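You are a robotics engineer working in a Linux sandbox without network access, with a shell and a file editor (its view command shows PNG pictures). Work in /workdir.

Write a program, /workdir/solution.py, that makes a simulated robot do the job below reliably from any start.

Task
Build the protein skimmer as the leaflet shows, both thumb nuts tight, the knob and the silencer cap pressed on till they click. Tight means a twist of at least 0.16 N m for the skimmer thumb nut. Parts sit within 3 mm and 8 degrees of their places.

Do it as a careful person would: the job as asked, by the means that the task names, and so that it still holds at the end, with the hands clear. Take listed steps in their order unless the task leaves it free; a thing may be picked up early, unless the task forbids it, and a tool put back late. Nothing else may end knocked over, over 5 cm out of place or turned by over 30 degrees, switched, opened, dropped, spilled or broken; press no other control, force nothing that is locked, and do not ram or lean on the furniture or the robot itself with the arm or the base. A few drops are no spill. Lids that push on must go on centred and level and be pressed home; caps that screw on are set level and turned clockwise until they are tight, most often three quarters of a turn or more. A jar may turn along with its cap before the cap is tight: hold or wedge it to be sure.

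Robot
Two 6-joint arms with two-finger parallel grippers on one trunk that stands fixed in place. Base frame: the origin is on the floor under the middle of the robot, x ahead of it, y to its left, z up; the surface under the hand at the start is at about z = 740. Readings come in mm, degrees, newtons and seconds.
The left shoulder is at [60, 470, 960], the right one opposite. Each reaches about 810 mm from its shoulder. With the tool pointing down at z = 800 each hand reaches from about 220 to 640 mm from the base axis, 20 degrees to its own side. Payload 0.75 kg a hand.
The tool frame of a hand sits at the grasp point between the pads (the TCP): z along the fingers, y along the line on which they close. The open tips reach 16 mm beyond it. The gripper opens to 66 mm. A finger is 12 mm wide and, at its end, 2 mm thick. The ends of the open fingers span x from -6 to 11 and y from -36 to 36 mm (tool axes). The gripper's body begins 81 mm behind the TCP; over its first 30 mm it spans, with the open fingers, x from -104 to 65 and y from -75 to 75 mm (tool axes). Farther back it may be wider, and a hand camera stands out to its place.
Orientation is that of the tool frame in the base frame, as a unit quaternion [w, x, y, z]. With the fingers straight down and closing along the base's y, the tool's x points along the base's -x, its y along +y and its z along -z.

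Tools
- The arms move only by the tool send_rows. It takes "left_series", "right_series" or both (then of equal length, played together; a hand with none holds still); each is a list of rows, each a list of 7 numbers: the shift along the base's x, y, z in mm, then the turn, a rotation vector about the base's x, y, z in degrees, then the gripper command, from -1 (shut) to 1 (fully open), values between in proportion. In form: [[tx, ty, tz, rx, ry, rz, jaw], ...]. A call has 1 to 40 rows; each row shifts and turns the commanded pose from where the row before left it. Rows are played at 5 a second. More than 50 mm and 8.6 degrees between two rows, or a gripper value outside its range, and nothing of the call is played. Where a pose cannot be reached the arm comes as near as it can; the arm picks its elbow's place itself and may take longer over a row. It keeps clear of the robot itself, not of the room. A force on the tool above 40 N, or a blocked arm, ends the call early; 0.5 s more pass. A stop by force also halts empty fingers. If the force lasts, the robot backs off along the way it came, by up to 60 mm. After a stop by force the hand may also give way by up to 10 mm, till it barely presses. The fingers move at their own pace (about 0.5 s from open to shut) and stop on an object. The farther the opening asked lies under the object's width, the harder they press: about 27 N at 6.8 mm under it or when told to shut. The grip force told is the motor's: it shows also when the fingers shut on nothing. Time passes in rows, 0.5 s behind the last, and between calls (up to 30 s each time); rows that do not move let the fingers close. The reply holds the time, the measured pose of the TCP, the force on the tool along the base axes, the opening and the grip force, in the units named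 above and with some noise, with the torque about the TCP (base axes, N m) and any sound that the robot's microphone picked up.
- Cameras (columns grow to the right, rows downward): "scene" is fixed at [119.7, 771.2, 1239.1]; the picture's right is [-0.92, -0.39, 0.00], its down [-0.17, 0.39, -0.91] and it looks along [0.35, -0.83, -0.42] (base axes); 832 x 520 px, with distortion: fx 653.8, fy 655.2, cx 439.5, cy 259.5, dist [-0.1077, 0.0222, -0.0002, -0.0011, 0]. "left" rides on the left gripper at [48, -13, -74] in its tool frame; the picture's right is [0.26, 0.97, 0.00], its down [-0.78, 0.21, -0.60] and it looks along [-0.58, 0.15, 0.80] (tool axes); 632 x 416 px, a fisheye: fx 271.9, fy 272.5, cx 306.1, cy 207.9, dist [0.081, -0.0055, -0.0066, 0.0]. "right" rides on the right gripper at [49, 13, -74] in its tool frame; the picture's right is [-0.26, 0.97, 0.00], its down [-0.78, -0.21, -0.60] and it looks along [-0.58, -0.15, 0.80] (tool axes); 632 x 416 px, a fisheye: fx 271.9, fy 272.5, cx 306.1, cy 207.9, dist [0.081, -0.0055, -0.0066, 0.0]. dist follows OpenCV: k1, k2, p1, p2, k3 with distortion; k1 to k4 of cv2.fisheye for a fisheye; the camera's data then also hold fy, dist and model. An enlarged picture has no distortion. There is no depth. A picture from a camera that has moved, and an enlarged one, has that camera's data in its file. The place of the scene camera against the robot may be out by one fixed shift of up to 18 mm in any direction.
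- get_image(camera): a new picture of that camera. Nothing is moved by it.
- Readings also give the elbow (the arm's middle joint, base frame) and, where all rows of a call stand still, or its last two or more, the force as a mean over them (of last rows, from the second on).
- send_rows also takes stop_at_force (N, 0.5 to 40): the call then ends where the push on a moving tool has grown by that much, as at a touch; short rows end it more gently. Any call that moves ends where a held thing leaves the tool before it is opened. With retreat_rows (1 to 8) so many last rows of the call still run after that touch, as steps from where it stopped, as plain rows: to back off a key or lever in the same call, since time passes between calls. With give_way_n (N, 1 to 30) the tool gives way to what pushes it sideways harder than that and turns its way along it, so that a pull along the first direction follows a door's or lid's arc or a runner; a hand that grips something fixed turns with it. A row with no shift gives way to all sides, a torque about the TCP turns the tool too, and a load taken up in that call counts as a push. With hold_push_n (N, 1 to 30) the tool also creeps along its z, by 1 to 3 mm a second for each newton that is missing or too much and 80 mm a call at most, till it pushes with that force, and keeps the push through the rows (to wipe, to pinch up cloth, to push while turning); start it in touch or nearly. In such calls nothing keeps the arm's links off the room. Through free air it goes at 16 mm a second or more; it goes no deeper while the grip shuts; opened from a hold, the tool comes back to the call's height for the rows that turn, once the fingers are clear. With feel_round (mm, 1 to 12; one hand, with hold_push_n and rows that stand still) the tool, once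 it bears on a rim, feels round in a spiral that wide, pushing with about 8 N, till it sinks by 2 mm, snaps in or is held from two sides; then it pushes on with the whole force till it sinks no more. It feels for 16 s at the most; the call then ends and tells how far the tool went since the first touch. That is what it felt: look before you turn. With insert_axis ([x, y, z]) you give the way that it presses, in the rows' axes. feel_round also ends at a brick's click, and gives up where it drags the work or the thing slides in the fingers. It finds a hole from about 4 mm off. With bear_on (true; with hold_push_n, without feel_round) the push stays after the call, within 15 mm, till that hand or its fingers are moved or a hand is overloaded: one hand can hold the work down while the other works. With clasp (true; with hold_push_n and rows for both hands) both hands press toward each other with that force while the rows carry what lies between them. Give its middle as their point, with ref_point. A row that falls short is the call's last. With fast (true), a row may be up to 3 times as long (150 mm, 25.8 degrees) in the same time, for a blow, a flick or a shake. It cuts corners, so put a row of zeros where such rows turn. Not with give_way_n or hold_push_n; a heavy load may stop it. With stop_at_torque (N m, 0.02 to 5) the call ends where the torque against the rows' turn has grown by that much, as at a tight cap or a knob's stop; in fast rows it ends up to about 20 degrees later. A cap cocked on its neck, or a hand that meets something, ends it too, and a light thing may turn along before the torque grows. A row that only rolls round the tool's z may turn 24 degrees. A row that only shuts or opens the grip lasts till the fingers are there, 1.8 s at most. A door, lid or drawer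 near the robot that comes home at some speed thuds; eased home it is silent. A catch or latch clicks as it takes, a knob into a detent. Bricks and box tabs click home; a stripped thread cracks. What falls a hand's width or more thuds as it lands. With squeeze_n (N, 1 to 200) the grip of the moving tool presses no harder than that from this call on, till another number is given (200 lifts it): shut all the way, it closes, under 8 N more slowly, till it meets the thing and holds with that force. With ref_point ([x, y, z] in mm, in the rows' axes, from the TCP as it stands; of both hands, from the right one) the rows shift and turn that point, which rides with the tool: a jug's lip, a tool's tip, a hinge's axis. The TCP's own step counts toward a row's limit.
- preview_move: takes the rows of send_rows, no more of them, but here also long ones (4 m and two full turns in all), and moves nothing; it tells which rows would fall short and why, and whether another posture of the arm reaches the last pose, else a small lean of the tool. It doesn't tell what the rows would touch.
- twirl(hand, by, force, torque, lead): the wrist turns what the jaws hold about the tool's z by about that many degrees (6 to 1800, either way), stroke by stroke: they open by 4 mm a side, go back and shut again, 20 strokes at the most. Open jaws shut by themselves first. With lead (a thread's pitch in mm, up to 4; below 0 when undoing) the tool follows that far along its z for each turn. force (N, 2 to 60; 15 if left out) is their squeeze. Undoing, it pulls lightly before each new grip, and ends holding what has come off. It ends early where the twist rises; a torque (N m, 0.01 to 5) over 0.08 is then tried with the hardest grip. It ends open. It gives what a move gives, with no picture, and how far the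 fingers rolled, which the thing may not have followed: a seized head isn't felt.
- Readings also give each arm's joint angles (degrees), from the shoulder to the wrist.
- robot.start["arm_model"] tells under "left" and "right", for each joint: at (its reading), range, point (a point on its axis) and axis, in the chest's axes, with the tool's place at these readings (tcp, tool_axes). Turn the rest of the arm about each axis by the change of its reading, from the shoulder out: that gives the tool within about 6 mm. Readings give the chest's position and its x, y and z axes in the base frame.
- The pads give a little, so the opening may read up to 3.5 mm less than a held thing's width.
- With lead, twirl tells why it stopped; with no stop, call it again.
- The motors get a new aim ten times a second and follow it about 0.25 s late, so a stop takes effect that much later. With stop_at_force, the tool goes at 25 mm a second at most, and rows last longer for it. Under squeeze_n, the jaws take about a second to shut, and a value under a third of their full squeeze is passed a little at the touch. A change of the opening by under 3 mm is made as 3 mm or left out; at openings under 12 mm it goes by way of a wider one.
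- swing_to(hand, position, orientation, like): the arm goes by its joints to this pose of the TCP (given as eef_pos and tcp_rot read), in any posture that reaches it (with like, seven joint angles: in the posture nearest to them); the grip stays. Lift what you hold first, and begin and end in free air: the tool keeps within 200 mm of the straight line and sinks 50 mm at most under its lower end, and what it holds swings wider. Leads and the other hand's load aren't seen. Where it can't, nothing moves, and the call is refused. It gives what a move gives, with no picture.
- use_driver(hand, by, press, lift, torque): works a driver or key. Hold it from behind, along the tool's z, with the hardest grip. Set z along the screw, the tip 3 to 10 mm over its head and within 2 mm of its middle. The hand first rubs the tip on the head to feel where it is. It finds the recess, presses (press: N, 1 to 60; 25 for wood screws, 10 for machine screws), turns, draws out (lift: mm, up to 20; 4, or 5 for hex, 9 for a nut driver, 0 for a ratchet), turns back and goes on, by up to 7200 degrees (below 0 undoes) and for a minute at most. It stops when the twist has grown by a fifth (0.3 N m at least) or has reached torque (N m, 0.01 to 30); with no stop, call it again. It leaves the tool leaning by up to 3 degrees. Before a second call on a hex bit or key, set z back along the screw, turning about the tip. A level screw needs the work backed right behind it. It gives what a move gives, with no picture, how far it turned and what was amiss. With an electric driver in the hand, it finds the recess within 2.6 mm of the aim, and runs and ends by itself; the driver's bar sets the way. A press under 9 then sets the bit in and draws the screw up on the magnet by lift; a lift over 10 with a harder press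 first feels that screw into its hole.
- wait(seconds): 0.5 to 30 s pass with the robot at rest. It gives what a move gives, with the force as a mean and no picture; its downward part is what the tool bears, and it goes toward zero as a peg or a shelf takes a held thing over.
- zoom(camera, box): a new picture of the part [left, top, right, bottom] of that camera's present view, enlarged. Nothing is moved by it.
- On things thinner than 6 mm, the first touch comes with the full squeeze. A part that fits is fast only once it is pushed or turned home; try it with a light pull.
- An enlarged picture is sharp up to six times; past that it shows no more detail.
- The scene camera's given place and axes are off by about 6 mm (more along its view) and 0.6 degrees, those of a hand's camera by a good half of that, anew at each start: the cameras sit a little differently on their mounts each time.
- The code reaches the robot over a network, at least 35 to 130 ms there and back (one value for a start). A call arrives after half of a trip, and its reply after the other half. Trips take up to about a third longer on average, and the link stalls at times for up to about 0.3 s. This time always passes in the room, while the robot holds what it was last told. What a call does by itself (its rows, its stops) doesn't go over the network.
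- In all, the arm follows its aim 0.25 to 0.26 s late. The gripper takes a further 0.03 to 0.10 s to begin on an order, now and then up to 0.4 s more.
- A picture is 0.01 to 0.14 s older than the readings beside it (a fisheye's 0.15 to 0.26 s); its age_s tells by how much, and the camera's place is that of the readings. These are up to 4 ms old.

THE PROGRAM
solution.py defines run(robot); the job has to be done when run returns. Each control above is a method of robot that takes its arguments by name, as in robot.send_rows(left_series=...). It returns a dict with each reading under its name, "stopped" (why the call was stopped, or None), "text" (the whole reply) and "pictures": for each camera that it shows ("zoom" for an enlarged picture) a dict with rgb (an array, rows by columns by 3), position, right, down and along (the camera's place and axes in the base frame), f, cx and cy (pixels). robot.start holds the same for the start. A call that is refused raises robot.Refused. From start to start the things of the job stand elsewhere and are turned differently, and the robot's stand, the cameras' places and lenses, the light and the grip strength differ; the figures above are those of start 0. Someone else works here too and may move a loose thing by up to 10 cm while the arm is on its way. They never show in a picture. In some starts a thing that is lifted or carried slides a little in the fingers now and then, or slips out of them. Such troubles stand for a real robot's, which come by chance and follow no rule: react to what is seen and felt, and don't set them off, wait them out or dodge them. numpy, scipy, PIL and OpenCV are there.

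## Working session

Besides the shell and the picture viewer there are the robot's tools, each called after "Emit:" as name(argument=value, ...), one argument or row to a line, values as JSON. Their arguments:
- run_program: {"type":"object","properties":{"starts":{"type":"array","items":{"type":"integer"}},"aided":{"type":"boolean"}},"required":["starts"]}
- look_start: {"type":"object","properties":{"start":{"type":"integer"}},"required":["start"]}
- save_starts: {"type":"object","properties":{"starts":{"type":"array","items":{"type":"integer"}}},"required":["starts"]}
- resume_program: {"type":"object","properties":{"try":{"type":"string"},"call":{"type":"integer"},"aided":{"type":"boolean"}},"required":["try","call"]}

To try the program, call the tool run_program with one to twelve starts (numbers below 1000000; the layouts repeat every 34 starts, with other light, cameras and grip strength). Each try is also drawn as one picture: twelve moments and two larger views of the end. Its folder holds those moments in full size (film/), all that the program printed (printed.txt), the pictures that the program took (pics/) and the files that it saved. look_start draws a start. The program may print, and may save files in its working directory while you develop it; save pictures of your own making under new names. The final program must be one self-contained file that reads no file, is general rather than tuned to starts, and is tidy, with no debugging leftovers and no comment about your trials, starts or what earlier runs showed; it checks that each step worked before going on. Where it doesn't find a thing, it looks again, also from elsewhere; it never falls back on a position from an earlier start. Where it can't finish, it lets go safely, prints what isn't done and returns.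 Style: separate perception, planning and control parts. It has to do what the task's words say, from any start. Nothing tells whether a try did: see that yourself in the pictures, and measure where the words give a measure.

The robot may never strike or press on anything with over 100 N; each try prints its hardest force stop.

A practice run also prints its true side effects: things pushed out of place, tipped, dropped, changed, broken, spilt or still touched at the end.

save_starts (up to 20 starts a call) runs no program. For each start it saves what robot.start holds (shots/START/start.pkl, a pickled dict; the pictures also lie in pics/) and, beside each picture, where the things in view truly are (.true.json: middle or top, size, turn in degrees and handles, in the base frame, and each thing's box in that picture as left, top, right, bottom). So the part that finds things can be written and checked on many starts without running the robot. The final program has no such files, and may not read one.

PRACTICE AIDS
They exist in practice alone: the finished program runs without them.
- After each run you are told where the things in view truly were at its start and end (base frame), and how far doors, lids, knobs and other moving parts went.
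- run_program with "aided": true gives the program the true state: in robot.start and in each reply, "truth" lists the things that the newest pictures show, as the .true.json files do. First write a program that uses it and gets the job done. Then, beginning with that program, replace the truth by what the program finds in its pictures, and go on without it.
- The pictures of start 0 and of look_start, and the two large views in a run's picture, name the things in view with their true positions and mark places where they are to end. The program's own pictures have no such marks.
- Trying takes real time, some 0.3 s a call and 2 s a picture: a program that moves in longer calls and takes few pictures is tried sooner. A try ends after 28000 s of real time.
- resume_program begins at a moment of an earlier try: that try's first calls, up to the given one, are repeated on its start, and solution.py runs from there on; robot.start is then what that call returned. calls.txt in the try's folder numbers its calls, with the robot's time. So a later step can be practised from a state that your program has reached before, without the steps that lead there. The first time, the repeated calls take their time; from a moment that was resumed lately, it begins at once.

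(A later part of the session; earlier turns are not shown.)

Emit:
run_program(
  starts=[0,1,2,6,8,10,11,12,14,17,18,19],
  aided=true,
)

```text
start 0: the program ran to its end; ended at 1051 s after 744 calls; force stops 0; side effects: sk neck is still touched; picture: runs/034_start0/film.png
truly, at the start (base frame, mm): skimmer base middle [492.0, -105.0, 812.0], turned -7.0 degrees; large seal middle [345.0, 172.0, 759.0], turned -68.0 degrees; skimmer pump middle [518.0, 64.0, 768.0], turned -173.0 degrees; bubble plate middle [331.0, -136.0, 746.0], turned -123.0 degrees; body tube middle [400.0, 340.0, 795.0], turned 173.0 degrees; cone plate middle [554.0, 265.0, 765.0], turned -27.0 degrees; outlet pipe middle [648.0, -250.0, 823.0], turned -93.0 degrees; air pipe middle [646.0, -300.0, 820.0], turned -93.0 degrees; air silencer middle [535.0, -296.0, 758.0], turned -121.0 degrees; silencer foam middle [533.0, -372.0, 756.0], turned -167.0 degrees; neck tube middle [427.0, -430.0, 772.0], turned -23.0 degrees; small seal middle [376.0, 98.0, 759.0], turned -68.0 degrees; collection cup middle [356.0, -437.0, 770.0], turned 93.0 degrees; cup lid middle [434.0, -344.0, 753.0], turned 103.0 degrees; skimmer thumb nut middle [451.0, 13.0, 748.0], turned -155.0 degrees; skimmer thumb nut middle [295.0, -250.0, 748.0], turned -5.0 degrees
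truly, at the end (base frame, mm): skimmer base middle [340.0, -60.0, 812.0], turned -89.0 degrees; large seal middle [329.0, -60.0, 754.0], turned -41.0 degrees; skimmer pump middle [518.0, 64.0, 768.0], turned -173.0 degrees; bubble plate middle [449.0, -240.0, 746.0], turned -153.0 degrees; body tube middle [400.0, 340.0, 795.0], turned 173.0 degrees; cone plate middle [347.0, -60.0, 890.0], turned -90.0 degrees; outlet pipe middle [648.0, -250.0, 823.0], turned -93.0 degrees; air pipe middle [646.0, -300.0, 820.0], turned -93.0 degrees; air silencer middle [535.0, -296.0, 758.0], turned -121.0 degrees; silencer foam middle [533.0, -372.0, 756.0], turned -167.0 degrees; neck tube middle [245.0, -382.0, 995.0], turned 7.0 degrees; small seal middle [376.0, 98.0, 759.0], turned -68.0 degrees; collection cup middle [356.0, -437.0, 770.0], turned 93.0 degrees; cup lid middle [434.0, -344.0, 753.0], turned 103.0 degrees; skimmer thumb nut middle [451.0, 13.0, 748.0], turned -155.0 degrees; skimmer thumb nut middle [295.0, -250.0, 748.0], turned -5.0 degrees
the cone plate is not seen where it should be; looking again
the cone plate is not seen where it should be; looking again
not found: base; looking again
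the cone plate is not seen where it should be; looking again
the cone plate is not seen where it should be; looking again
the cone plate is not seen where it should be; looking again
the cone plate is not seen where it should be; looking again
the cone plate is not seen where it should be; looking again
the cone plate is not seen where it should be; looking again
the cone plate is not seen where it should be; looking again
the cone plate is not seen where it should be; looking again
the cone plate is not seen where it should be; looking again
the cone plate is not seen where it should be; looking again

start 1: the program ran to its end; ended at 2766 s after 2245 calls; force stops 0; side effects: sk neck on the floor; sk collar on the floor; picture: runs/034_start1/film.png
truly, at the start (base frame, mm): skimmer base middle [538.0, 33.0, 812.0], turned 89.0 degrees; large seal middle [343.0, 234.0, 759.0], turned -98.0 degrees; skimmer pump middle [427.0, 19.0, 768.0], turned -123.0 degrees; bubble plate middle [466.0, 225.0, 746.0], turned 18.0 degrees; body tube middle [493.0, 356.0, 795.0], turned 18.0 degrees; cone plate middle [646.0, 242.0, 765.0], turned 177.0 degrees; outlet pipe middle [479.0, -130.0, 823.0], turned -84.0 degrees; air pipe middle [484.0, -180.0, 820.0], turned -84.0 degrees; air silencer middle [627.0, -241.0, 758.0], turned 152.0 degrees; silencer foam middle [365.0, -65.0, 756.0], turned -29.0 degrees; neck tube middle [315.0, -149.0, 772.0], turned -115.0 degrees; small seal middle [332.0, 154.0, 759.0], turned -98.0 degrees; collection cup middle [372.0, -363.0, 770.0], turned -115.0 degrees; cup lid middle [376.0, -235.0, 753.0], turned -63.0 degrees; skimmer thumb nut middle [427.0, 105.0, 748.0], turned -161.0 degrees; skimmer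 thumb nut middle [321.0, -40.0, 748.0], turned 97.0 degrees
truly, at the end (base frame, mm): skimmer base middle [319.0, -2.0, 812.0], turned 90.0 degrees; large seal middle [329.0, -2.0, 755.0], turned -36.0 degrees; skimmer pump middle [427.0, 19.0, 768.0], turned -123.0 degrees; bubble plate middle [466.0, 225.0, 746.0], turned 18.0 degrees; body tube middle [493.0, 356.0, 795.0], turned 18.0 degrees; cone plate middle [312.0, -3.0, 890.0], turned 90.0 degrees; outlet pipe middle [479.0, -130.0, 823.0], turned -84.0 degrees; air pipe middle [484.0, -180.0, 820.0], turned -84.0 degrees; air silencer middle [627.0, -241.0, 758.0], turned 152.0 degrees; silencer foam middle [530.0, -439.0, 756.0], turned -89.0 degrees; neck tube middle [-3460.0, 2816.0, 14.0], turned 146.0 degrees; small seal middle [1850.0, 50.0, 19.0], turned 175.0 degrees; collection cup middle [372.0, -363.0, 770.0], turned -115.0 degrees; cup lid middle [376.0, -235.0, 753.0], turned -63.0 degrees; skimmer thumb nut middle [427.0, 105.0, 748.0], turned -161.0 degrees; skimmer thumb nut middle [407.0, -159.0, 748.0], turned 172.0 degrees
the cone plate is not seen where it should be; looking again
the cone plate is not seen where it should be; looking again
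the small seal is not seen where it should be; looking again
not found: small seal; looking again
not found: small seal; looking again
not found: small seal; looking again
not found: small seal; looking again
not found: small seal; looking again
not found: small seal; looking again
not found: small seal; looking again
not found: small seal; looking again
not found: small seal; looking again
not found: small seal; looking again
not found: small seal; looking again

start 2: the program ran to its end; ended at 1076 s after 920 calls; force stops 0; side effects: sk collar is still touched; picture: runs/034_start2/film.png
truly, at the start (base frame, mm): skimmer base middle [423.0, 88.0, 812.0], turned 179.0 degrees; large seal middle [319.0, 308.0, 759.0], turned -77.0 degrees; skimmer pump middle [622.0, 27.0, 768.0], turned 52.0 degrees; bubble plate middle [465.0, 322.0, 746.0], turned 40.0 degrees; body tube middle [624.0, 325.0, 795.0], turned 111.0 degrees; cone plate middle [587.0, 172.0, 765.0], turned -86.0 degrees; outlet pipe middle [581.0, -107.0, 823.0], turned -91.0 degrees; air pipe middle [581.0, -157.0, 820.0], turned -91.0 degrees; air silencer middle [618.0, -306.0, 758.0], turned -5.0 degrees; silencer foam middle [440.0, -79.0, 756.0], turned -165.0 degrees; neck tube middle [489.0, -98.0, 772.0], turned 68.0 degrees; small seal middle [337.0, 230.0, 759.0], turned -77.0 degrees; collection cup middle [495.0, -332.0, 770.0], turned 146.0 degrees; cup lid middle [308.0, -137.0, 753.0], turned 81.0 degrees; skimmer thumb nut middle [542.0, -36.0, 748.0], turned -125.0 degrees; skimmer thumb nut middle [429.0, -214.0, 748.0], turned 154.0 degrees
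truly, at the end (base frame, mm): skimmer base middle [351.0, 8.0, 812.0], turned -122.0 degrees; large seal middle [342.0, 13.0, 755.0], turned -68.0 degrees; skimmer pump middle [622.0, 27.0, 768.0], turned 52.0 degrees; bubble plate middle [465.0, 322.0, 746.0], turned 40.0 degrees; body tube middle [624.0, 325.0, 795.0], turned 111.0 degrees; cone plate middle [358.0, 5.0, 890.0], turned -122.0 degrees; outlet pipe middle [581.0, -107.0, 823.0], turned -91.0 degrees; air pipe middle [581.0, -157.0, 820.0], turned -91.0 degrees; air silencer middle [618.0, -306.0, 758.0], turned -5.0 degrees; silencer foam middle [440.0, -79.0, 756.0], turned -165.0 degrees; neck tube middle [237.0, -416.0, 993.0], turned 28.0 degrees; small seal middle [252.0, -402.0, 1016.0], turned -31.0 degrees; collection cup middle [495.0, -332.0, 770.0], turned 146.0 degrees; cup lid middle [308.0, -137.0, 753.0], turned 81.0 degrees; skimmer thumb nut middle [542.0, -36.0, 748.0], turned -125.0 degrees; skimmer thumb nut middle [429.0, -214.0, 748.0], turned 154.0 degrees
the cone plate is not seen where it should be; looking again
the right hand met something; looking again
the right hand met something; looking again
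the right hand met something; looking again
the right hand met something; looking again
the right hand met something; looking again
the right hand met something; looking again
the right hand met something; looking again
the right hand met something; looking again
the right hand met something; looking again
the right hand met something; looking again
the right hand met something; looking again
the right hand met something; looking again

start 6: the program ran to its end; ended at 1191 s after 1040 calls; force stops 0; side effects: sk neck is still touched; sk collar is still touched; picture: runs/034_start6/film.png
truly, at the start (base frame, mm): skimmer base middle [372.0, -61.0, 812.0], turned -68.0 degrees; large seal middle [354.0, 300.0, 759.0], turned -96.0 degrees; skimmer pump middle [317.0, 420.0, 768.0], turned -59.0 degrees; bubble plate middle [524.0, 91.0, 746.0], turned -126.0 degrees; body tube middle [490.0, 464.0, 795.0], turned 129.0 degrees; cone plate middle [497.0, 287.0, 765.0], turned -1.0 degrees; outlet pipe middle [576.0, -150.0, 823.0], turned -94.0 degrees; air pipe middle [573.0, -200.0, 820.0], turned -94.0 degrees; air silencer middle [306.0, -300.0, 758.0], turned 125.0 degrees; silencer foam middle [319.0, -203.0, 756.0], turned 174.0 degrees; neck tube middle [498.0, -85.0, 772.0], turned -25.0 degrees; small seal middle [345.0, 220.0, 759.0], turned -96.0 degrees; collection cup middle [676.0, -315.0, 770.0], turned -58.0 degrees; cup lid middle [396.0, -238.0, 753.0], turned 63.0 degrees; skimmer thumb nut middle [587.0, 15.0, 748.0], turned 19.0 degrees; skimmer thumb nut middle [324.0, 88.0, 748.0], turned 56.0 degrees
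truly, at the end (base frame, mm): skimmer base middle [329.0, -5.0, 812.0], turned -90.0 degrees; large seal middle [319.0, -5.0, 754.0], turned -54.0 degrees; skimmer pump middle [317.0, 420.0, 768.0], turned -59.0 degrees; bubble plate middle [524.0, 91.0, 746.0], turned -126.0 degrees; body tube middle [490.0, 464.0, 795.0], turned 129.0 degrees; cone plate middle [336.0, -4.0, 890.0], turned -90.0 degrees; outlet pipe middle [576.0, -150.0, 823.0], turned -94.0 degrees; air pipe middle [573.0, -200.0, 820.0], turned -94.0 degrees; air silencer middle [306.0, -300.0, 758.0], turned 125.0 degrees; silencer foam middle [319.0, -203.0, 756.0], turned 174.0 degrees; neck tube middle [239.0, -439.0, 989.0], turned -40.0 degrees; small seal middle [255.0, -430.0, 1016.0], turned -145.0 degrees; collection cup middle [676.0, -315.0, 770.0], turned -58.0 degrees; cup lid middle [396.0, -238.0, 753.0], turned 63.0 degrees; skimmer thumb nut middle [587.0, 15.0, 748.0], turned 19.0 degrees; skimmer thumb nut middle [443.0, 176.0, 748.0], turned 71.0 degrees
the cone plate is not seen where it should be; looking again
the cone plate is not seen where it should be; looking again

start 8: the program ran to its end; ended at 2151 s after 1789 calls; force stops 0; side effects: sk neck on the floor; sk collar on the floor; picture: runs/034_start8/film.png
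truly, at the start (base frame, mm): skimmer base middle [505.0, 9.0, 812.0], turned 92.0 degrees; large seal middle [378.0, 337.0, 759.0], turned -84.0 degrees; skimmer pump middle [483.0, 206.0, 768.0], turned 29.0 degrees; bubble plate middle [571.0, 200.0, 746.0], turned -146.0 degrees; body tube middle [380.0, 68.0, 795.0], turned 175.0 degrees; cone plate middle [590.0, 341.0, 765.0], turned 98.0 degrees; outlet pipe middle [565.0, -172.0, 823.0], turned -89.0 degrees; air pipe middle [566.0, -222.0, 820.0], turned -89.0 degrees; air silencer middle [395.0, -118.0, 758.0], turned 36.0 degrees; silencer foam middle [385.0, -423.0, 756.0], turned -123.0 degrees; neck tube middle [592.0, -364.0, 772.0], turned 165.0 degrees; small seal middle [386.0, 258.0, 759.0], turned -84.0 degrees; collection cup middle [404.0, -208.0, 770.0], turned 159.0 degrees; cup lid middle [336.0, -44.0, 753.0], turned -5.0 degrees; skimmer thumb nut middle [624.0, 48.0, 748.0], turned -76.0 degrees; skimmer thumb nut middle [618.0, -51.0, 748.0], turned 118.0 degrees
truly, at the end (base frame, mm): skimmer base middle [329.0, -4.0, 812.0], turned 90.0 degrees; large seal middle [338.0, -5.0, 754.0], turned -45.0 degrees; skimmer pump middle [483.0, 206.0, 768.0], turned 29.0 degrees; bubble plate middle [571.0, 200.0, 746.0], turned -146.0 degrees; body tube middle [452.0, -303.0, 795.0], turned 130.0 degrees; cone plate middle [322.0, -3.0, 890.0], turned 90.0 degrees; outlet pipe middle [565.0, -172.0, 823.0], turned -89.0 degrees; air pipe middle [566.0, -222.0, 820.0], turned -89.0 degrees; air silencer middle [513.0, -384.0, 758.0], turned 67.0 degrees; silencer foam middle [385.0, -423.0, 756.0], turned -123.0 degrees; small seal middle [480.0, -43.0, 18.0], turned -127.0 degrees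; collection cup middle [404.0, -208.0, 770.0], turned 159.0 degrees; cup lid middle [534.0, -483.0, 753.0], turned -65.0 degrees; skimmer thumb nut middle [624.0, 48.0, 748.0], turned -76.0 degrees; skimmer thumb nut middle [618.0, -51.0, 748.0], turned 118.0 degrees; level knob middle [305.0, -273.0, 749.0], turned -141.0 degrees
the body tube is not where it was; looking again
the small seal is not seen where it should be; looking again
the small seal is not between the fingers; looking again
the small seal is not seen where it should be; looking again
not found: small seal; looking again
not found: small seal; looking again
not found: small seal; looking again
not found: small seal; looking again
not found: small seal; looking again
not found: small seal; looking again
not found: small seal; looking again

start 10: the program ran to its end; ended at 1406 s after 1236 calls; force stops 0; side effects: sk collar is still touched; sk neck does not stay where it was left; picture: runs/034_start10/film.png
truly, at the start (base frame, mm): skimmer base middle [484.0, -45.0, 812.0], turned -86.0 degrees; large seal middle [312.0, 216.0, 759.0], turned -81.0 degrees; skimmer pump middle [369.0, -95.0, 768.0], turned -62.0 degrees; bubble plate middle [467.0, 128.0, 746.0], turned -158.0 degrees; body tube middle [532.0, 301.0, 795.0], turned 147.0 degrees; cone plate middle [577.0, 160.0, 765.0], turned -87.0 degrees; outlet pipe middle [580.0, -247.0, 823.0], turned -90.0 degrees; air pipe middle [580.0, -297.0, 820.0], turned -90.0 degrees; air silencer middle [542.0, -184.0, 758.0], turned 29.0 degrees; silencer foam middle [296.0, -255.0, 756.0], turned -43.0 degrees; neck tube middle [409.0, -337.0, 772.0], turned 120.0 degrees; small seal middle [325.0, 137.0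, 759.0], turned -81.0 degrees; collection cup middle [734.0, -395.0, 770.0], turned 99.0 degrees; cup lid middle [376.0, -482.0, 753.0], turned 147.0 degrees; skimmer thumb nut middle [638.0, -45.0, 748.0], turned 82.0 degrees; skimmer thumb nut middle [355.0, -197.0, 748.0], turned 144.0 degrees
truly, at the end (base frame, mm): skimmer base middle [333.0, -7.0, 812.0], turned -90.0 degrees; large seal middle [322.0, -8.0, 763.0], turned -44.0 degrees; skimmer pump middle [443.0, 224.0, 768.0], turned 13.0 degrees; bubble plate middle [467.0, 128.0, 746.0], turned -158.0 degrees; body tube middle [532.0, 301.0, 795.0], turned 147.0 degrees; cone plate middle [340.0, -7.0, 890.0], turned -90.0 degrees; outlet pipe middle [580.0, -247.0, 823.0], turned -90.0 degrees; air pipe middle [580.0, -297.0, 820.0], turned -90.0 degrees; air silencer middle [542.0, -184.0, 758.0], turned 29.0 degrees; silencer foam middle [296.0, -255.0, 756.0], turned -43.0 degrees; neck tube middle [236.0, -414.0, 999.0], turned 103.0 degrees; small seal middle [251.0, -394.0, 1018.0], turned -107.0 degrees; collection cup middle [734.0, -395.0, 770.0], turned 99.0 degrees; cup lid middle [376.0, -482.0, 753.0], turned 147.0 degrees; skimmer thumb nut middle [638.0, -45.0, 748.0], turned 82.0 degrees; skimmer thumb nut middle [355.0, -197.0, 748.0], turned 144.0 degrees
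the cone plate is not seen where it should be; looking again
the right hand met something; looking again
the right hand met something; looking again
the right hand met something; looking again
the right hand met something; looking again
the right hand met something; looking again
the right hand met something; looking again
the right hand met something; looking again
the right hand met something; looking again
the right hand met something; looking again
the right hand met something; looking again
the right hand met something; looking again
the right hand met something; looking again

start 11: the program ran to its end; ended at 2169 s after 1275 calls; force stops 0; side effects: none; picture: runs/034_start11/film.png
truly, at the start (base frame, mm): skimmer base middle [402.0, -51.0, 812.0], turned 89.0 degrees; large seal middle [340.0, 182.0, 759.0], turned -91.0 degrees; skimmer pump middle [426.0, 163.0, 768.0], turned 7.0 degrees; bubble plate middle [582.0, 59.0, 746.0], turned 68.0 degrees; body tube middle [333.0, 357.0, 795.0], turned 63.0 degrees; cone plate middle [615.0, 275.0, 765.0], turned -26.0 degrees; outlet pipe middle [542.0, -196.0, 823.0], turned -89.0 degrees; air pipe middle [543.0, -246.0, 820.0], turned -89.0 degrees; air silencer middle [632.0, -262.0, 758.0], turned -33.0 degrees; silencer foam middle [712.0, -352.0, 756.0], turned 12.0 degrees; neck tube middle [412.0, -182.0, 772.0], turned -68.0 degrees; small seal middle [338.0, 102.0, 759.0], turned -91.0 degrees; collection cup middle [480.0, -395.0, 770.0], turned 13.0 degrees; cup lid middle [544.0, -76.0, 753.0], turned -122.0 degrees; skimmer thumb nut middle [468.0, 104.0, 748.0], turned -131.0 degrees; skimmer thumb nut middle [657.0, -96.0, 748.0], turned -65.0 degrees
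truly, at the end (base frame, mm): skimmer base middle [319.0, -56.0, 812.0], turned -57.0 degrees; large seal middle [311.0, -60.0, 754.0], turned -12.0 degrees; skimmer pump middle [426.0, 163.0, 768.0], turned 7.0 degrees; bubble plate middle [582.0, 59.0, 746.0], turned 68.0 degrees; body tube middle [333.0, 357.0, 795.0], turned 63.0 degrees; cone plate middle [325.0, -52.0, 890.0], turned -57.0 degrees; outlet pipe middle [542.0, -196.0, 823.0], turned -89.0 degrees; air pipe middle [543.0, -246.0, 820.0], turned -89.0 degrees; air silencer middle [632.0, -262.0, 758.0], turned -33.0 degrees; silencer foam middle [712.0, -352.0, 756.0], turned 12.0 degrees; neck tube middle [322.0, -54.0, 935.0], turned -73.0 degrees; small seal middle [315.0, -59.0, 959.0], turned -34.0 degrees; collection cup middle [480.0, -395.0, 770.0], turned 13.0 degrees; cup lid middle [544.0, -76.0, 753.0], turned -122.0 degrees; skimmer thumb nut middle [468.0, 104.0, 748.0], turned -131.0 degrees; skimmer thumb nut middle [657.0, -96.0, 748.0], turned -65.0 degrees
the cone plate is not seen where it should be; looking again
no hand can carry the small seal; looking again
no hand can carry the small seal; looking again
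no hand can carry the small seal; looking again
no hand can carry the small seal; looking again
no hand can carry the small seal; looking again
no hand can carry the small seal; looking again
no hand can carry the small seal; looking again
no hand can carry the small seal; looking again
no hand can carry the small seal; looking again
no hand can carry the small seal; looking again
no hand can carry the small seal; looking again
no hand can carry the small seal; looking again

start 12: the program ran to its end; ended at 310 s after 234 calls; force stops 0; side effects: sk base is still touched; picture: runs/034_start12/film.png
truly, at the start (base frame, mm): skimmer base middle [469.0, 65.0, 812.0], turned -2.0 degrees; large seal middle [315.0, 354.0, 759.0], turned -95.0 degrees; skimmer pump middle [415.0, 377.0, 768.0], turned -162.0 degrees; bubble plate middle [558.0, 518.0, 746.0], turned -124.0 degrees; body tube middle [414.0, 190.0, 795.0], turned -159.0 degrees; cone plate middle [583.0, 339.0, 765.0], turned -113.0 degrees; outlet pipe middle [592.0, -55.0, 823.0], turned -90.0 degrees; air pipe middle [591.0, -105.0, 820.0], turned -90.0 degrees; air silencer middle [561.0, -189.0, 766.0], turned -179.0 degrees; silencer foam middle [305.0, 40.0, 756.0], turned -39.0 degrees; neck tube middle [517.0, -60.0, 772.0], turned 6.0 degrees; small seal middle [307.0, 275.0, 759.0], turned -95.0 degrees; collection cup middle [479.0, -142.0, 770.0], turned 61.0 degrees; cup lid middle [339.0, -206.0, 753.0], turned 130.0 degrees; skimmer thumb nut middle [397.0, -73.0, 748.0], turned 77.0 degrees; skimmer thumb nut middle [291.0, 94.0, 748.0], turned -117.0 degrees
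truly, at the end (base frame, mm): skimmer base middle [295.0, -360.0, 1014.0], turned -67.0 degrees; large seal middle [315.0, 354.0, 759.0], turned -95.0 degrees; skimmer pump middle [415.0, 377.0, 768.0], turned -162.0 degrees; body tube middle [414.0, 190.0, 795.0], turned -159.0 degrees; cone plate middle [583.0, 339.0, 765.0], turned -113.0 degrees; outlet pipe middle [592.0, -55.0, 823.0], turned -90.0 degrees; air pipe middle [591.0, -105.0, 820.0], turned -90.0 degrees; air silencer middle [561.0, -189.0, 766.0], turned -179.0 degrees; silencer foam middle [470.0, -241.0, 756.0], turned -52.0 degrees; neck tube middle [517.0, -60.0, 772.0], turned 6.0 degrees; small seal middle [307.0, 275.0, 759.0], turned -95.0 degrees; collection cup middle [479.0, -142.0, 770.0], turned 61.0 degrees; cup lid middle [339.0, -206.0, 753.0], turned 130.0 degrees; skimmer thumb nut middle [471.0, -320.0, 748.0], turned 48.0 degrees; skimmer thumb nut middle [291.0, 94.0, 748.0], turned -117.0 degrees; level knob middle [306.0, 169.0, 749.0], turned -71.0 degrees
the base is not seen in the fingers; looking again
the right arm fell short; looking again
the base is not seen in the fingers; looking again
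the right arm fell short; looking again
the base is not seen in the fingers; looking again
the base is not seen in the fingers; looking again
the right arm fell short; looking again
the base is not seen in the fingers; looking again
the base is not seen in the fingers; looking again
the right arm fell short; looking again
the right arm fell short; looking again
the right arm fell short; looking again

start 14: the program ran to its end; ended at 962 s after 816 calls; force stops 0; side effects: none; picture: runs/034_start14/film.png
truly, at the start (base frame, mm): skimmer base middle [450.0, 48.0, 812.0], turned 93.0 degrees; large seal middle [317.0, 287.0, 759.0], turned -79.0 degrees; skimmer pump middle [586.0, -63.0, 768.0], turned -138.0 degrees; bubble plate middle [438.0, 210.0, 746.0], turned 34.0 degrees; body tube middle [440.0, 349.0, 795.0], turned -101.0 degrees; cone plate middle [592.0, 221.0, 765.0], turned -84.0 degrees; outlet pipe middle [568.0, -151.0, 823.0], turned -85.0 degrees; air pipe middle [572.0, -201.0, 820.0], turned -85.0 degrees; air silencer middle [654.0, -232.0, 758.0], turned 118.0 degrees; silencer foam middle [309.0, 138.0, 756.0], turned 102.0 degrees; neck tube middle [449.0, -114.0, 772.0], turned 103.0 degrees; small seal middle [332.0, 208.0, 759.0], turned -79.0 degrees; collection cup middle [367.0, -422.0, 770.0], turned 92.0 degrees; cup lid middle [428.0, -206.0, 753.0], turned -74.0 degrees; skimmer thumb nut middle [595.0, 87.0, 748.0], turned 58.0 degrees; skimmer thumb nut middle [328.0, -208.0, 748.0], turned 173.0 degrees
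truly, at the end (base frame, mm): skimmer base middle [351.0, -5.0, 812.0], turned -59.0 degrees; large seal middle [342.0, -10.0, 754.0], turned 5.0 degrees; skimmer pump middle [586.0, -63.0, 768.0], turned -138.0 degrees; bubble plate middle [438.0, 210.0, 746.0], turned 34.0 degrees; body tube middle [440.0, 349.0, 795.0], turned -101.0 degrees; cone plate middle [357.0, -2.0, 890.0], turned -59.0 degrees; outlet pipe middle [568.0, -151.0, 823.0], turned -85.0 degrees; air pipe middle [572.0, -201.0, 820.0], turned -85.0 degrees; air silencer middle [654.0, -232.0, 758.0], turned 118.0 degrees; silencer foam middle [309.0, 138.0, 756.0], turned 102.0 degrees; neck tube middle [354.0, -5.0, 935.0], turned 59.0 degrees; small seal middle [338.0, 76.0, 754.0], turned -52.0 degrees; collection cup middle [367.0, -422.0, 770.0], turned 92.0 degrees; cup lid middle [428.0, -206.0, 753.0], turned -74.0 degrees; skimmer thumb nut middle [595.0, 87.0, 748.0], turned 58.0 degrees; skimmer thumb nut middle [328.0, -208.0, 748.0], turned 173.0 degrees
the cone plate is not seen where it should be; looking again
the cone plate is not seen where it should be; looking again

start 17: the program ran to its end; ended at 2660 s after 2235 calls; force stops 0; side effects: none; picture: runs/034_start17/film.png
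truly, at the start (base frame, mm): skimmer base middle [460.0, -67.0, 812.0], turned -95.0 degrees; large seal middle [311.0, 140.0, 759.0], turned -82.0 degrees; skimmer pump middle [636.0, -57.0, 768.0], turned -174.0 degrees; bubble plate middle [431.0, 166.0, 746.0], turned 35.0 degrees; body tube middle [376.0, 324.0, 795.0], turned -38.0 degrees; cone plate middle [564.0, 168.0, 765.0], turned -95.0 degrees; outlet pipe middle [487.0, -225.0, 823.0], turned -67.0 degrees; air pipe middle [507.0, -271.0, 820.0], turned -67.0 degrees; air silencer middle [552.0, -352.0, 766.0], turned 29.0 degrees; silencer foam middle [554.0, -431.0, 756.0], turned 84.0 degrees; neck tube middle [412.0, -494.0, 772.0], turned 45.0 degrees; small seal middle [322.0, 61.0, 759.0], turned -82.0 degrees; collection cup middle [389.0, -298.0, 770.0], turned 86.0 degrees; cup lid middle [482.0, -441.0, 753.0], turned 172.0 degrees; skimmer thumb nut middle [574.0, -135.0, 748.0], turned 94.0 degrees; skimmer thumb nut middle [325.0, -101.0, 748.0], turned -109.0 degrees
truly, at the end (base frame, mm): skimmer base middle [328.0, -84.0, 812.0], turned -89.0 degrees; large seal middle [318.0, -84.0, 754.0], turned -94.0 degrees; skimmer pump middle [636.0, -57.0, 768.0], turned -174.0 degrees; bubble plate middle [431.0, 166.0, 746.0], turned 35.0 degrees; body tube middle [376.0, 324.0, 795.0], turned -38.0 degrees; cone plate middle [335.0, -85.0, 890.0], turned -89.0 degrees; outlet pipe middle [487.0, -225.0, 823.0], turned -67.0 degrees; air pipe middle [507.0, -271.0, 820.0], turned -67.0 degrees; air silencer middle [552.0, -352.0, 766.0], turned 29.0 degrees; silencer foam middle [554.0, -431.0, 756.0], turned 84.0 degrees; neck tube middle [437.0, 42.0, 754.0], turned 173.0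 degrees; small seal middle [336.0, -90.0, 765.0], turned -80.0 degrees; collection cup middle [389.0, -298.0, 770.0], turned 86.0 degrees; cup lid middle [482.0, -441.0, 753.0], turned 172.0 degrees; skimmer thumb nut middle [574.0, -135.0, 748.0], turned 94.0 degrees; skimmer thumb nut middle [465.0, 280.0, 748.0], turned 40.0 degrees
the cone plate is not seen where it should be; looking again
the small seal is not seen where it should be; looking again
not found: small seal; looking again
not found: small seal; looking again
not found: small seal; looking again
not found: small seal; looking again
not found: small seal; looking again
not found: small seal; looking again
not found: small seal; looking again
not found: small seal; looking again
not found: small seal; looking again
not found: small seal; looking again
not found: small seal; looking again

start 18: the program ran to its end; ended at 1250 s after 1129 calls; force stops 0; side effects: sk neck is still touched; sk collar is still touched; picture: runs/034_start18/film.png
truly, at the start (base frame, mm): skimmer base middle [492.0, 43.0, 812.0], turned -89.0 degrees; large seal middle [325.0, 259.0, 759.0], turned -80.0 degrees; skimmer pump middle [323.0, 95.0, 768.0], turned 48.0 degrees; bubble plate middle [428.0, 207.0, 746.0], turned 159.0 degrees; body tube middle [355.0, 455.0, 795.0], turned 165.0 degrees; cone plate middle [570.0, 284.0, 765.0], turned -80.0 degrees; outlet pipe middle [603.0, -158.0, 823.0], turned -88.0 degrees; air pipe middle [606.0, -208.0, 820.0], turned -88.0 degrees; air silencer middle [565.0, -359.0, 758.0], turned -67.0 degrees; silencer foam middle [376.0, -221.0, 756.0], turned 113.0 degrees; neck tube middle [493.0, -268.0, 772.0], turned -72.0 degrees; small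 seal middle [339.0, 180.0, 759.0], turned -80.0 degrees; collection cup middle [448.0, -170.0, 770.0], turned -126.0 degrees; cup lid middle [313.0, -319.0, 753.0], turned -179.0 degrees; skimmer thumb nut middle [341.0, -80.0, 748.0], turned -81.0 degrees; skimmer thumb nut middle [296.0, -226.0, 748.0], turned -99.0 degrees
truly, at the end (base frame, mm): skimmer base middle [327.0, -2.0, 812.0], turned -90.0 degrees; large seal middle [317.0, -1.0, 754.0], turned -52.0 degrees; skimmer pump middle [439.0, 302.0, 768.0], turned 78.0 degrees; bubble plate middle [428.0, 207.0, 746.0], turned 159.0 degrees; body tube middle [355.0, 455.0, 795.0], turned 165.0 degrees; cone plate middle [334.0, -1.0, 891.0], turned -90.0 degrees; outlet pipe middle [603.0, -158.0, 823.0], turned -88.0 degrees; air pipe middle [606.0, -208.0, 820.0], turned -88.0 degrees; air silencer middle [565.0, -359.0, 758.0], turned -67.0 degrees; silencer foam middle [376.0, -221.0, 756.0], turned 113.0 degrees; neck tube middle [210.0, 409.0, 992.0], turned -25.0 degrees; small seal middle [236.0, 399.0, 1012.0], turned -124.0 degrees; collection cup middle [448.0, -170.0, 770.0], turned -126.0 degrees; cup lid middle [313.0, -319.0, 753.0], turned -179.0 degrees; skimmer thumb nut middle [485.0, -359.0, 748.0], turned -127.0 degrees; skimmer thumb nut middle [296.0, -226.0, 748.0], turned -99.0 degrees
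the cone plate is not seen where it should be; looking again
the cone plate is not seen where it should be; looking again
the left hand met something; looking again
the left hand met something; looking again
the left hand met something; looking again
the left hand met something; looking again
the left hand met something; looking again
the left hand met something; looking again
the left hand met something; looking again
the left hand met something; looking again
the left hand met something; looking again
the left hand met something; looking again
the left hand met something; looking again
the neck tube is not seen where it should be; looking again

start 19: the program ran to its end; ended at 1208 s after 1047 calls; force stops 0; side effects: sk collar is still touched; picture: runs/034_start19/film.png
truly, at the start (base frame, mm): skimmer base middle [449.0, 26.0, 812.0], turned -91.0 degrees; large seal middle [331.0, 295.0, 759.0], turned -83.0 degrees; skimmer pump middle [372.0, 454.0, 768.0], turned 19.0 degrees; bubble plate middle [446.0, 164.0, 746.0], turned 17.0 degrees; body tube middle [474.0, 350.0, 795.0], turned 74.0 degrees; cone plate middle [625.0, 252.0, 765.0], turned 145.0 degrees; outlet pipe middle [614.0, -146.0, 823.0], turned -84.0 degrees; air pipe middle [619.0, -196.0, 820.0], turned -84.0 degrees; air silencer middle [379.0, -340.0, 758.0], turned -97.0 degrees; silencer foam middle [609.0, 20.0, 756.0], turned -167.0 degrees; neck tube middle [501.0, -332.0, 772.0], turned 104.0 degrees; small seal middle [340.0, 216.0, 759.0], turned -83.0 degrees; collection cup middle [566.0, -54.0, 770.0], turned 92.0 degrees; cup lid middle [397.0, -130.0, 753.0], turned -37.0 degrees; skimmer thumb nut middle [300.0, 0.0, 748.0], turned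 -98.0 degrees; skimmer thumb nut middle [294.0, -190.0, 748.0], turned 114.0 degrees
truly, at the end (base frame, mm): skimmer base middle [285.0, 63.0, 812.0], turned -159.0 degrees; large seal middle [282.0, 73.0, 755.0], turned 85.0 degrees; skimmer pump middle [372.0, 454.0, 768.0], turned 19.0 degrees; bubble plate middle [446.0, 164.0, 746.0], turned 17.0 degrees; body tube middle [474.0, 350.0, 795.0], turned 74.0 degrees; cone plate middle [289.0, 57.0, 890.0], turned -159.0 degrees; outlet pipe middle [614.0, -146.0, 823.0], turned -84.0 degrees; air pipe middle [619.0, -196.0, 820.0], turned -84.0 degrees; air silencer middle [379.0, -340.0, 758.0], turned -97.0 degrees; silencer foam middle [609.0, 20.0, 756.0], turned -167.0 degrees; neck tube middle [250.0, 399.0, 982.0], turned -171.0 degrees; small seal middle [250.0, 396.0, 1014.0], turned -155.0 degrees; collection cup middle [566.0, -54.0, 770.0], turned 92.0 degrees; cup lid middle [444.0, -202.0, 753.0], turned -37.0 degrees; skimmer thumb nut middle [468.0, 258.0, 748.0], turned -98.0 degrees; skimmer thumb nut middle [294.0, -190.0, 748.0], turned 114.0 degrees
the large seal is not seen in the fingers; looking again
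stopped in row 4 (left hand): the held thing left the tool; the commanded pose is now the measured one; looking again
the left hand met something; looking again
the small seal does not go in; looking again
the left hand met something; looking again
the left hand met something; looking again
the left hand met something; looking again
the left hand met something; looking again
the left hand met something; looking again
the left hand met something; looking again
the left hand met something; looking again
the left hand met something; looking again
the left hand met something; looking again
the left hand met something; looking again
```

```bash
cd /workdir; for k in 0 1 2 6 8 10 11 14 17 18 19; do echo "== $k"; grep "TRIAL" runs/034_start$k/dbg.txt | sed 's/@[0-9]* \[[^]]*, \([0-9.]*\)\]/ z\1/g; s/large seal/L/g; s/small seal/S/g; s/| base.*//; s/TRIAL//' | cut -c1-120; done
```

```text
== 0
163 217|  4 L [0.82 9.5  0.24] L z764.0 tilt 0 
195 254|  1.5 L [0.99 8.21 0.65] L z762.0 tilt 1 
219 295|  0.5 L [1.24 7.46 0.7 ] L z762.0 tilt 1 
250 352|  4 L [2.12 6.91 0.27] L z762.0 tilt 1 
282 411|  bad L [1.54 7.42 1.14] L z762.0 tilt 1 
306 448|  done L z755.0 tilt 0 
== 1
176 248|  4 L [1.39 8.87 1.08] L z763.0 tilt 1 
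324 384|  1.5 L [1.01 9.78 0.84] L z764.0 tilt 1 
355 411|  0.5 L [0.54 9.47 0.28] L z764.0 tilt 0 
399 454|  4 L [1.05 9.08 0.53] L z763.0 tilt 0 
436 485|  bad L [ 3.02  7.53 10.75] L z762.0 tilt 11 
459 516|  straighten L [2.08 7.65 7.95] L z762.0 tilt 8 
478 534|  straighten L [1.4  8.03 4.49] L z762.0 tilt 5 
521 574|  done L z755.0 tilt 0 
764 865|  bad S [ 0.57 47.52  7.81] S z966.0 tilt 14 | neck tube z935.0 tilt 13
780 892|  straighten S [ 0.63 47.74  4.11] S z966.0 tilt 16 | neck tube z935.0 tilt 13
805 929|  4 S [ 82.79 230.35  14.34] S z1141.0 tilt 9 | neck tube z1109.0 tilt 13
821 945|  1.5 S [ 80.49 232.64  14.12] S z1142.0 tilt 9 | neck tube z1109.0 tilt 13
837 962|  0.5 S [ 83.87 231.82  14.95] S z1142.0 tilt 9 | neck tube z1110.0 tilt 18
853 979|  4 S [ 85.22 231.02  14.54] S z1142.0 tilt 9 | neck tube z1111.0 tilt 26
869 996|  bad S [ 83.77 232.55  12.97] S z1143.0 tilt 8 | neck tube z14.0 tilt 90
== 2
185 245|  4 L [0.93 9.2  0.74] L z763.0 tilt 1 
221 275|  1.5 L [0.5  9.33 0.85] L z764.0 tilt 1 
262 319|  0.5 L [0.67 9.19 0.16] L z764.0 tilt 0 
298 358|  4 L [0.88 9.3  0.44] L z764.0 tilt 0 
334 396|  bad L [2.25 7.34 9.88] L z762.0 tilt 10 
359 429|  straighten L [1.73 8.87 5.54] L z763.0 tilt 6 
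471 535|  done L z755.0 tilt 0 
587 693|  bad S [ 2.37 46.64 16.24] S z965.0 tilt 27 | neck tube z935.0 tilt 13
611 723|  straighten S [ 2.22 46.39 15.71] S z965.0 tilt 26 | neck tube z935.0 tilt 11
632 745|  straighten S [ 1.77 47.18 10.2 ] S z966.0 tilt 20 | neck tube z935.0 tilt 11
660 778|  4 S [411.97 129.01  21.19] S z1014.0 tilt 27 | neck tube z984.0 tilt 20
678 803|  1.5 S [410.39 133.17  23.61] S z1014.0 tilt 28 | neck tube z985.0 tilt 23
696 828|  0.5 S [409.72 140.8   24.67] S z1015.0 tilt 28 | neck tube z986.0 tilt 25
713 851|  4 S [ 6.7  74.26  1.55] S z992.0 tilt 13 | neck tube z961.0 tilt 1
729 868|  bad S [ 6.03 75.44  1.77] S z992.0 tilt 13 | neck tube z961.0 tilt 1
== 6
158 218|  4 L [0.57 9.12 0.15] L z763.0 tilt 0 
188 251|  1.5 L [0.07 9.3  0.11] L z764.0 tilt 0 
234 297|  0.5 L [0.28 9.06 0.8 ] L z763.0 tilt 1 
277 343|  4 L [0.77 8.33 1.99] L z763.0 tilt 2 
309 372|  bad L [2.42 8.71 4.73] L z763.0 tilt 5 
329 398|  straighten L [2.13 8.95 4.1 ] L z763.0 tilt 4 
424 493|  done L z754.0 tilt 0 
804 913|  bad S [ 0.43 48.48  1.54] S z967.0 tilt 13 | neck tube z935.0 tilt 13
== 8
292 363|  4 L [ 0.82 53.28  1.22] L z806.0 tilt 1 
331 395|  1.5 L [0.81 9.34 0.46] L z764.0 tilt 0 
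372 426|  0.5 L [1.69 8.52 2.83] L z763.0 tilt 3 
411 458|  4 L [0.17 8.72 2.2 ] L z763.0 tilt 2 
462 504|  bad L [1.65 7.45 6.97] L z762.0 tilt 7 
511 548|  done L z755.0 tilt 0 
612 680|  bad S [ 0.92 49.04  0.44] S z967.0 tilt 14 | neck tube z935.0 tilt 13
644 719|  4 S [ 0.52 48.67  1.5 ] S z967.0 tilt 13 | neck tube z935.0 tilt 13
693 770|  1.5 S [ 1.12 48.14  2.87] S z966.0 tilt 11 | neck tube z935.0 tilt 13
720 804|  0.5 S [ 93.66 223.82  17.59] S z1139.0 tilt 10 | neck tube z1108.0 tilt 11
740 822|  4 S [ 0.9  48.05  3.72] S z966.0 tilt 12 | neck tube z935.0 tilt 13
773 867|  bad S [ 0.98 45.64  4.52] S z965.0 tilt 11 | neck tube z935.0 tilt 13
== 10
187 253|  4 L [1.59 9.28 0.79] L z764.0 tilt 1 
224 290|  1.5 L [0.49 9.4  0.76] L z764.0 tilt 1 
257 326|  0.5 L [0.44 9.48 0.23] L z764.0 tilt 0 
319 386|  4 L [0.32 8.91 1.22] L z763.0 tilt 1 
790 898|  bad S [397.51  73.51   6.45] S z1016.0 tilt 19 | neck tube z935.0 tilt 13
924 1028|  4 S [ 1.05 47.76 28.01] S z964.0 tilt 59 | neck tube z935.0 tilt 13
948 1067|  straighten S [ 2.8  47.21 46.1 ] S z964.0 tilt 59 | neck tube z935.0 tilt 13
968 1102|  straighten S [ 2.38 46.31  6.37] S z967.0 tilt 18 | neck tube z935.0 tilt 10
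997 1139|  1.5 S [144.23 200.89  11.66] S z1139.0 tilt 17 | neck tube z1108.0 tilt 12
1013 1156|  0.5 S [146.18 199.5   14.27] S z1138.0 tilt 19 | neck tube z1107.0 tilt 16
1029 1172|  4 S [146.12 201.04  18.55] S z1139.0 tilt 21 | neck tube z1109.0 tilt 19
1045 1189|  bad S [144.49 200.82  22.52] S z1138.0 tilt 22 | neck tube z1108.0 tilt 22
== 11
170 242|  4 L [0.69 9.21 0.39] L z764.0 tilt 0 
261 332|  1.5 L [ 0.77  5.91 11.09] L z760.0 tilt 11 
293 387|  straighten L [ 1.54  5.69 10.98] L z760.0 tilt 11 
324 454|  straighten L [ 0.68  5.91 11.28] L z760.0 tilt 11 
427 565|  0.5 L [0.68 9.36 0.66] L z764.0 tilt 1 
447 597|  4 L [0.87 8.85 0.6 ] L z764.0 tilt 1 
487 646|  bad L [1.93 7.94 5.93] L z762.0 tilt 6 
509 669|  done L z755.0 tilt 0 
793 1014|  bad S [ 1.77 38.85 67.44] S z959.0 tilt 65 | neck tube z935.0 tilt 11
810 1044|  straighten S [ 2.71 39.14 65.26] S z959.0 tilt 65 | neck tube z935.0 tilt 11
827 1075|  straighten S [ 1.94 38.97 67.56] S z959.0 tilt 65 | neck tube z935.0 tilt 11
844 1118|  4 S [ 1.92 38.93 67.49] S z959.0 tilt 65 | neck tube z935.0 tilt 11
861 1149|  straighten S [ 2.18 38.95 69.21] S z959.0 tilt 65 | neck tube z935.0 tilt 11
878 1180|  straighten S [ 2.14 38.87 67.25] S z959.0 tilt 65 | neck tube z935.0 tilt 11
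895 1226|  1.5 S [ 2.17 38.57 69.61] S z959.0 tilt 65 | neck tube z935.0 tilt 11
912 1258|  straighten S [ 1.96 38.72 67.44] S z959.0 tilt 65 | neck tube z935.0 tilt 11
929 1290|  straighten S [ 2.28 38.61 67.62] S z959.0 tilt 65 | neck tube z935.0 tilt 11
946 1338|  0.5 S [ 2.36 38.84 66.83] S z959.0 tilt 65 | neck tube z935.0 tilt 11
963 1371|  straighten S [ 2.16 38.65 67.55] S z959.0 tilt 65 | neck tube z935.0 tilt 11
980 1403|  straighten S [ 1.93 38.69 67.52] S z959.0 tilt 65 | neck tube z935.0 tilt 11
997 1451|  4 S [ 1.54 38.53 67.4 ] S z959.0 tilt 65 | neck tube z935.0 tilt 11
1014 1483|  straighten S [ 2.26 38.39 65.88] S z959.0 tilt 65 | neck tube z935.0 tilt 11
1031 1515|  straighten S [ 1.97 38.66 67.36] S z959.0 tilt 65 | neck tube z935.0 tilt 11
1048 1562|  bad S [ 2.06 38.61 67.54] S z959.0 tilt 65 | neck tube z935.0 tilt 11
1065 1595|  straighten S [ 1.69 39.76 67.64] S z959.0 tilt 65 | neck tube z935.0 tilt 11
1082 1627|  straighten S [ 1.97 39.81 70.23] S z959.0 tilt 65 | neck tube z935.0 tilt 11
== 14
180 240|  4 L [0.42 9.09 0.53] L z763.0 tilt 1 
209 274|  1.5 L [0.73 9.21 0.4 ] L z763.0 tilt 0 
242 309|  0.5 L [0.77 7.76 3.4 ] L z762.0 tilt 3 
280 351|  4 L [0.16 9.21 1.78] L z763.0 tilt 2 
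333 404|  bad L [ 1.19  6.48 13.04] L z761.0 tilt 13 
357 435|  straighten L [0.48 8.06 7.1 ] L z762.0 tilt 7 
375 462|  straighten L [0.08 7.82 3.66] L z762.0 tilt 4 
405 490|  done L z754.0 tilt 0 
== 17
179 244|  4 L [1.23 9.32 0.3 ] L z764.0 tilt 0 
209 278|  1.5 L [0.35 9.51 0.21] L z764.0 tilt 0 
256 315|  0.5 L [0.57 9.44 0.25] L z764.0 tilt 0 
289 343|  4 L [0.26 9.47 0.41] L z764.0 tilt 0 
320 369|  bad L [ 2.62  7.35 10.53] L z762.0 tilt 10 
341 395|  straighten L [1.62 8.29 7.5 ] L z763.0 tilt 7 
363 417|  straighten L [ 2.61 10.15  4.74] L z764.0 tilt 5 
421 469|  done L z755.0 tilt 0 
632 713|  bad S [ 2.19 46.16 19.03] S z965.0 tilt 23 | neck tube z935.0 tilt 13
651 740|  straighten S [ 1.95 47.93  6.84] S z967.0 tilt 17 | neck tube z935.0 tilt 13
678 772|  4 S [125.34 208.43  10.09] S z1146.0 tilt 1 | neck tube z1113.0 tilt 6
741 829|  1.5 S [ 5.05 47.77  6.43] S z967.0 tilt 15 | neck tube z935.0 tilt 12
759 849|  straighten S [ 5.05 48.07  7.26] S z967.0 tilt 17 | neck tube z935.0 tilt 13
779 871|  straighten S [ 5.01 48.2   5.99] S z967.0 tilt 16 | neck tube z935.0 tilt 13
808 902|  0.5 S [115.53 212.38   7.89] S z1146.0 tilt 3 | neck tube z1113.0 tilt 5
824 918|  4 S [115.58 215.37  10.66] S z1149.0 tilt 4 | neck tube z1116.0 tilt 9
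840 934|  bad S [118.43 211.3    9.28] S z1146.0 tilt 7 | neck tube z754.0 tilt 90
== 18
181 239|  4 L [0.36 9.17 0.23] L z764.0 tilt 0 
220 270|  1.5 L [0.66 9.37 0.3 ] L z764.0 tilt 0 
283 327|  0.5 L [1.01 9.42 0.6 ] L z764.0 tilt 1 
370 399|  4 L [0.79 9.42 0.19] L z764.0 tilt 0 
403 426|  bad L [1.28 8.32 3.35] L z763.0 tilt 3 
454 478|  done L z755.0 tilt 0 
807 860|  bad S [ 2.36 48.51  4.5 ] S z968.0 tilt 11 | neck tube z935.0 tilt 12
828 887|  straighten S [ 1.25 48.38  6.19] S z967.0 tilt 14 | neck tube z935.0 tilt 13
856 925|  4 S [415.85  68.32  12.19] S z1014.0 tilt 31 | neck tube z987.0 tilt 34
873 947|  1.5 S [ 7.   74.36  1.41] S z995.0 tilt 9 | neck tube z962.0 tilt 7
890 967|  0.5 S [ 6.17 74.71  1.01] S z995.0 tilt 11 | neck tube z963.0 tilt 10
906 984|  4 S [ 4.56 74.69  1.61] S z995.0 tilt 10 | neck tube z962.0 tilt 8
923 1005|  bad S [ 6.16 75.12  1.43] S z996.0 tilt 8 | neck tube z963.0 tilt 8
== 19
200 252|  4 L [0.63 9.34 0.55] L z764.0 tilt 1 
257 304|  1.5 L [0.5  9.32 0.27] L z764.0 tilt 0 
295 341|  0.5 L [0.06 9.66 0.12] L z764.0 tilt 0 
329 376|  4 L [1.33 9.06 0.73] L z764.0 tilt 1 
379 449|  bad L [ 13.74 259.77   6.03] L z755.0 tilt 26 
454 549|  done L z755.0 tilt 0 
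603 720|  bad S [ 0.31 48.16  1.91] S z967.0 tilt 14 | neck tube z935.0 tilt 13
631 750|  4 S [ 0.44 47.71  0.28] S z967.0 tilt 12 | neck tube z935.0 tilt 13
658 776|  1.5 S [ 3.19 46.41  1.35] S z967.0 tilt 12 | neck tube z935.0 tilt 13
674 794|  straighten S [ 0.9  46.8   4.17] S z967.0 tilt 18 | neck tube z935.0 tilt 13
701 823|  0.5 S [ 3.31 45.96 13.82] S z966.0 tilt 2 | neck tube z935.0 tilt 13
721 848|  straighten S [ 1.7  46.14  8.71] S z966.0 tilt 5 | neck tube z935.0 tilt 13
746 874|  straighten S [ 1.49 47.8   7.99] S z966.0 tilt 5 | neck tube z935.0 tilt 13
771 905|  4 S [143.9  195.09  14.56] S z1143.0 tilt 3 | neck tube z1111.0 tilt 5
787 924|  bad S [139.8  195.16  13.31] S z1143.0 tilt 2 | neck tube z1111.0 tilt 6
```

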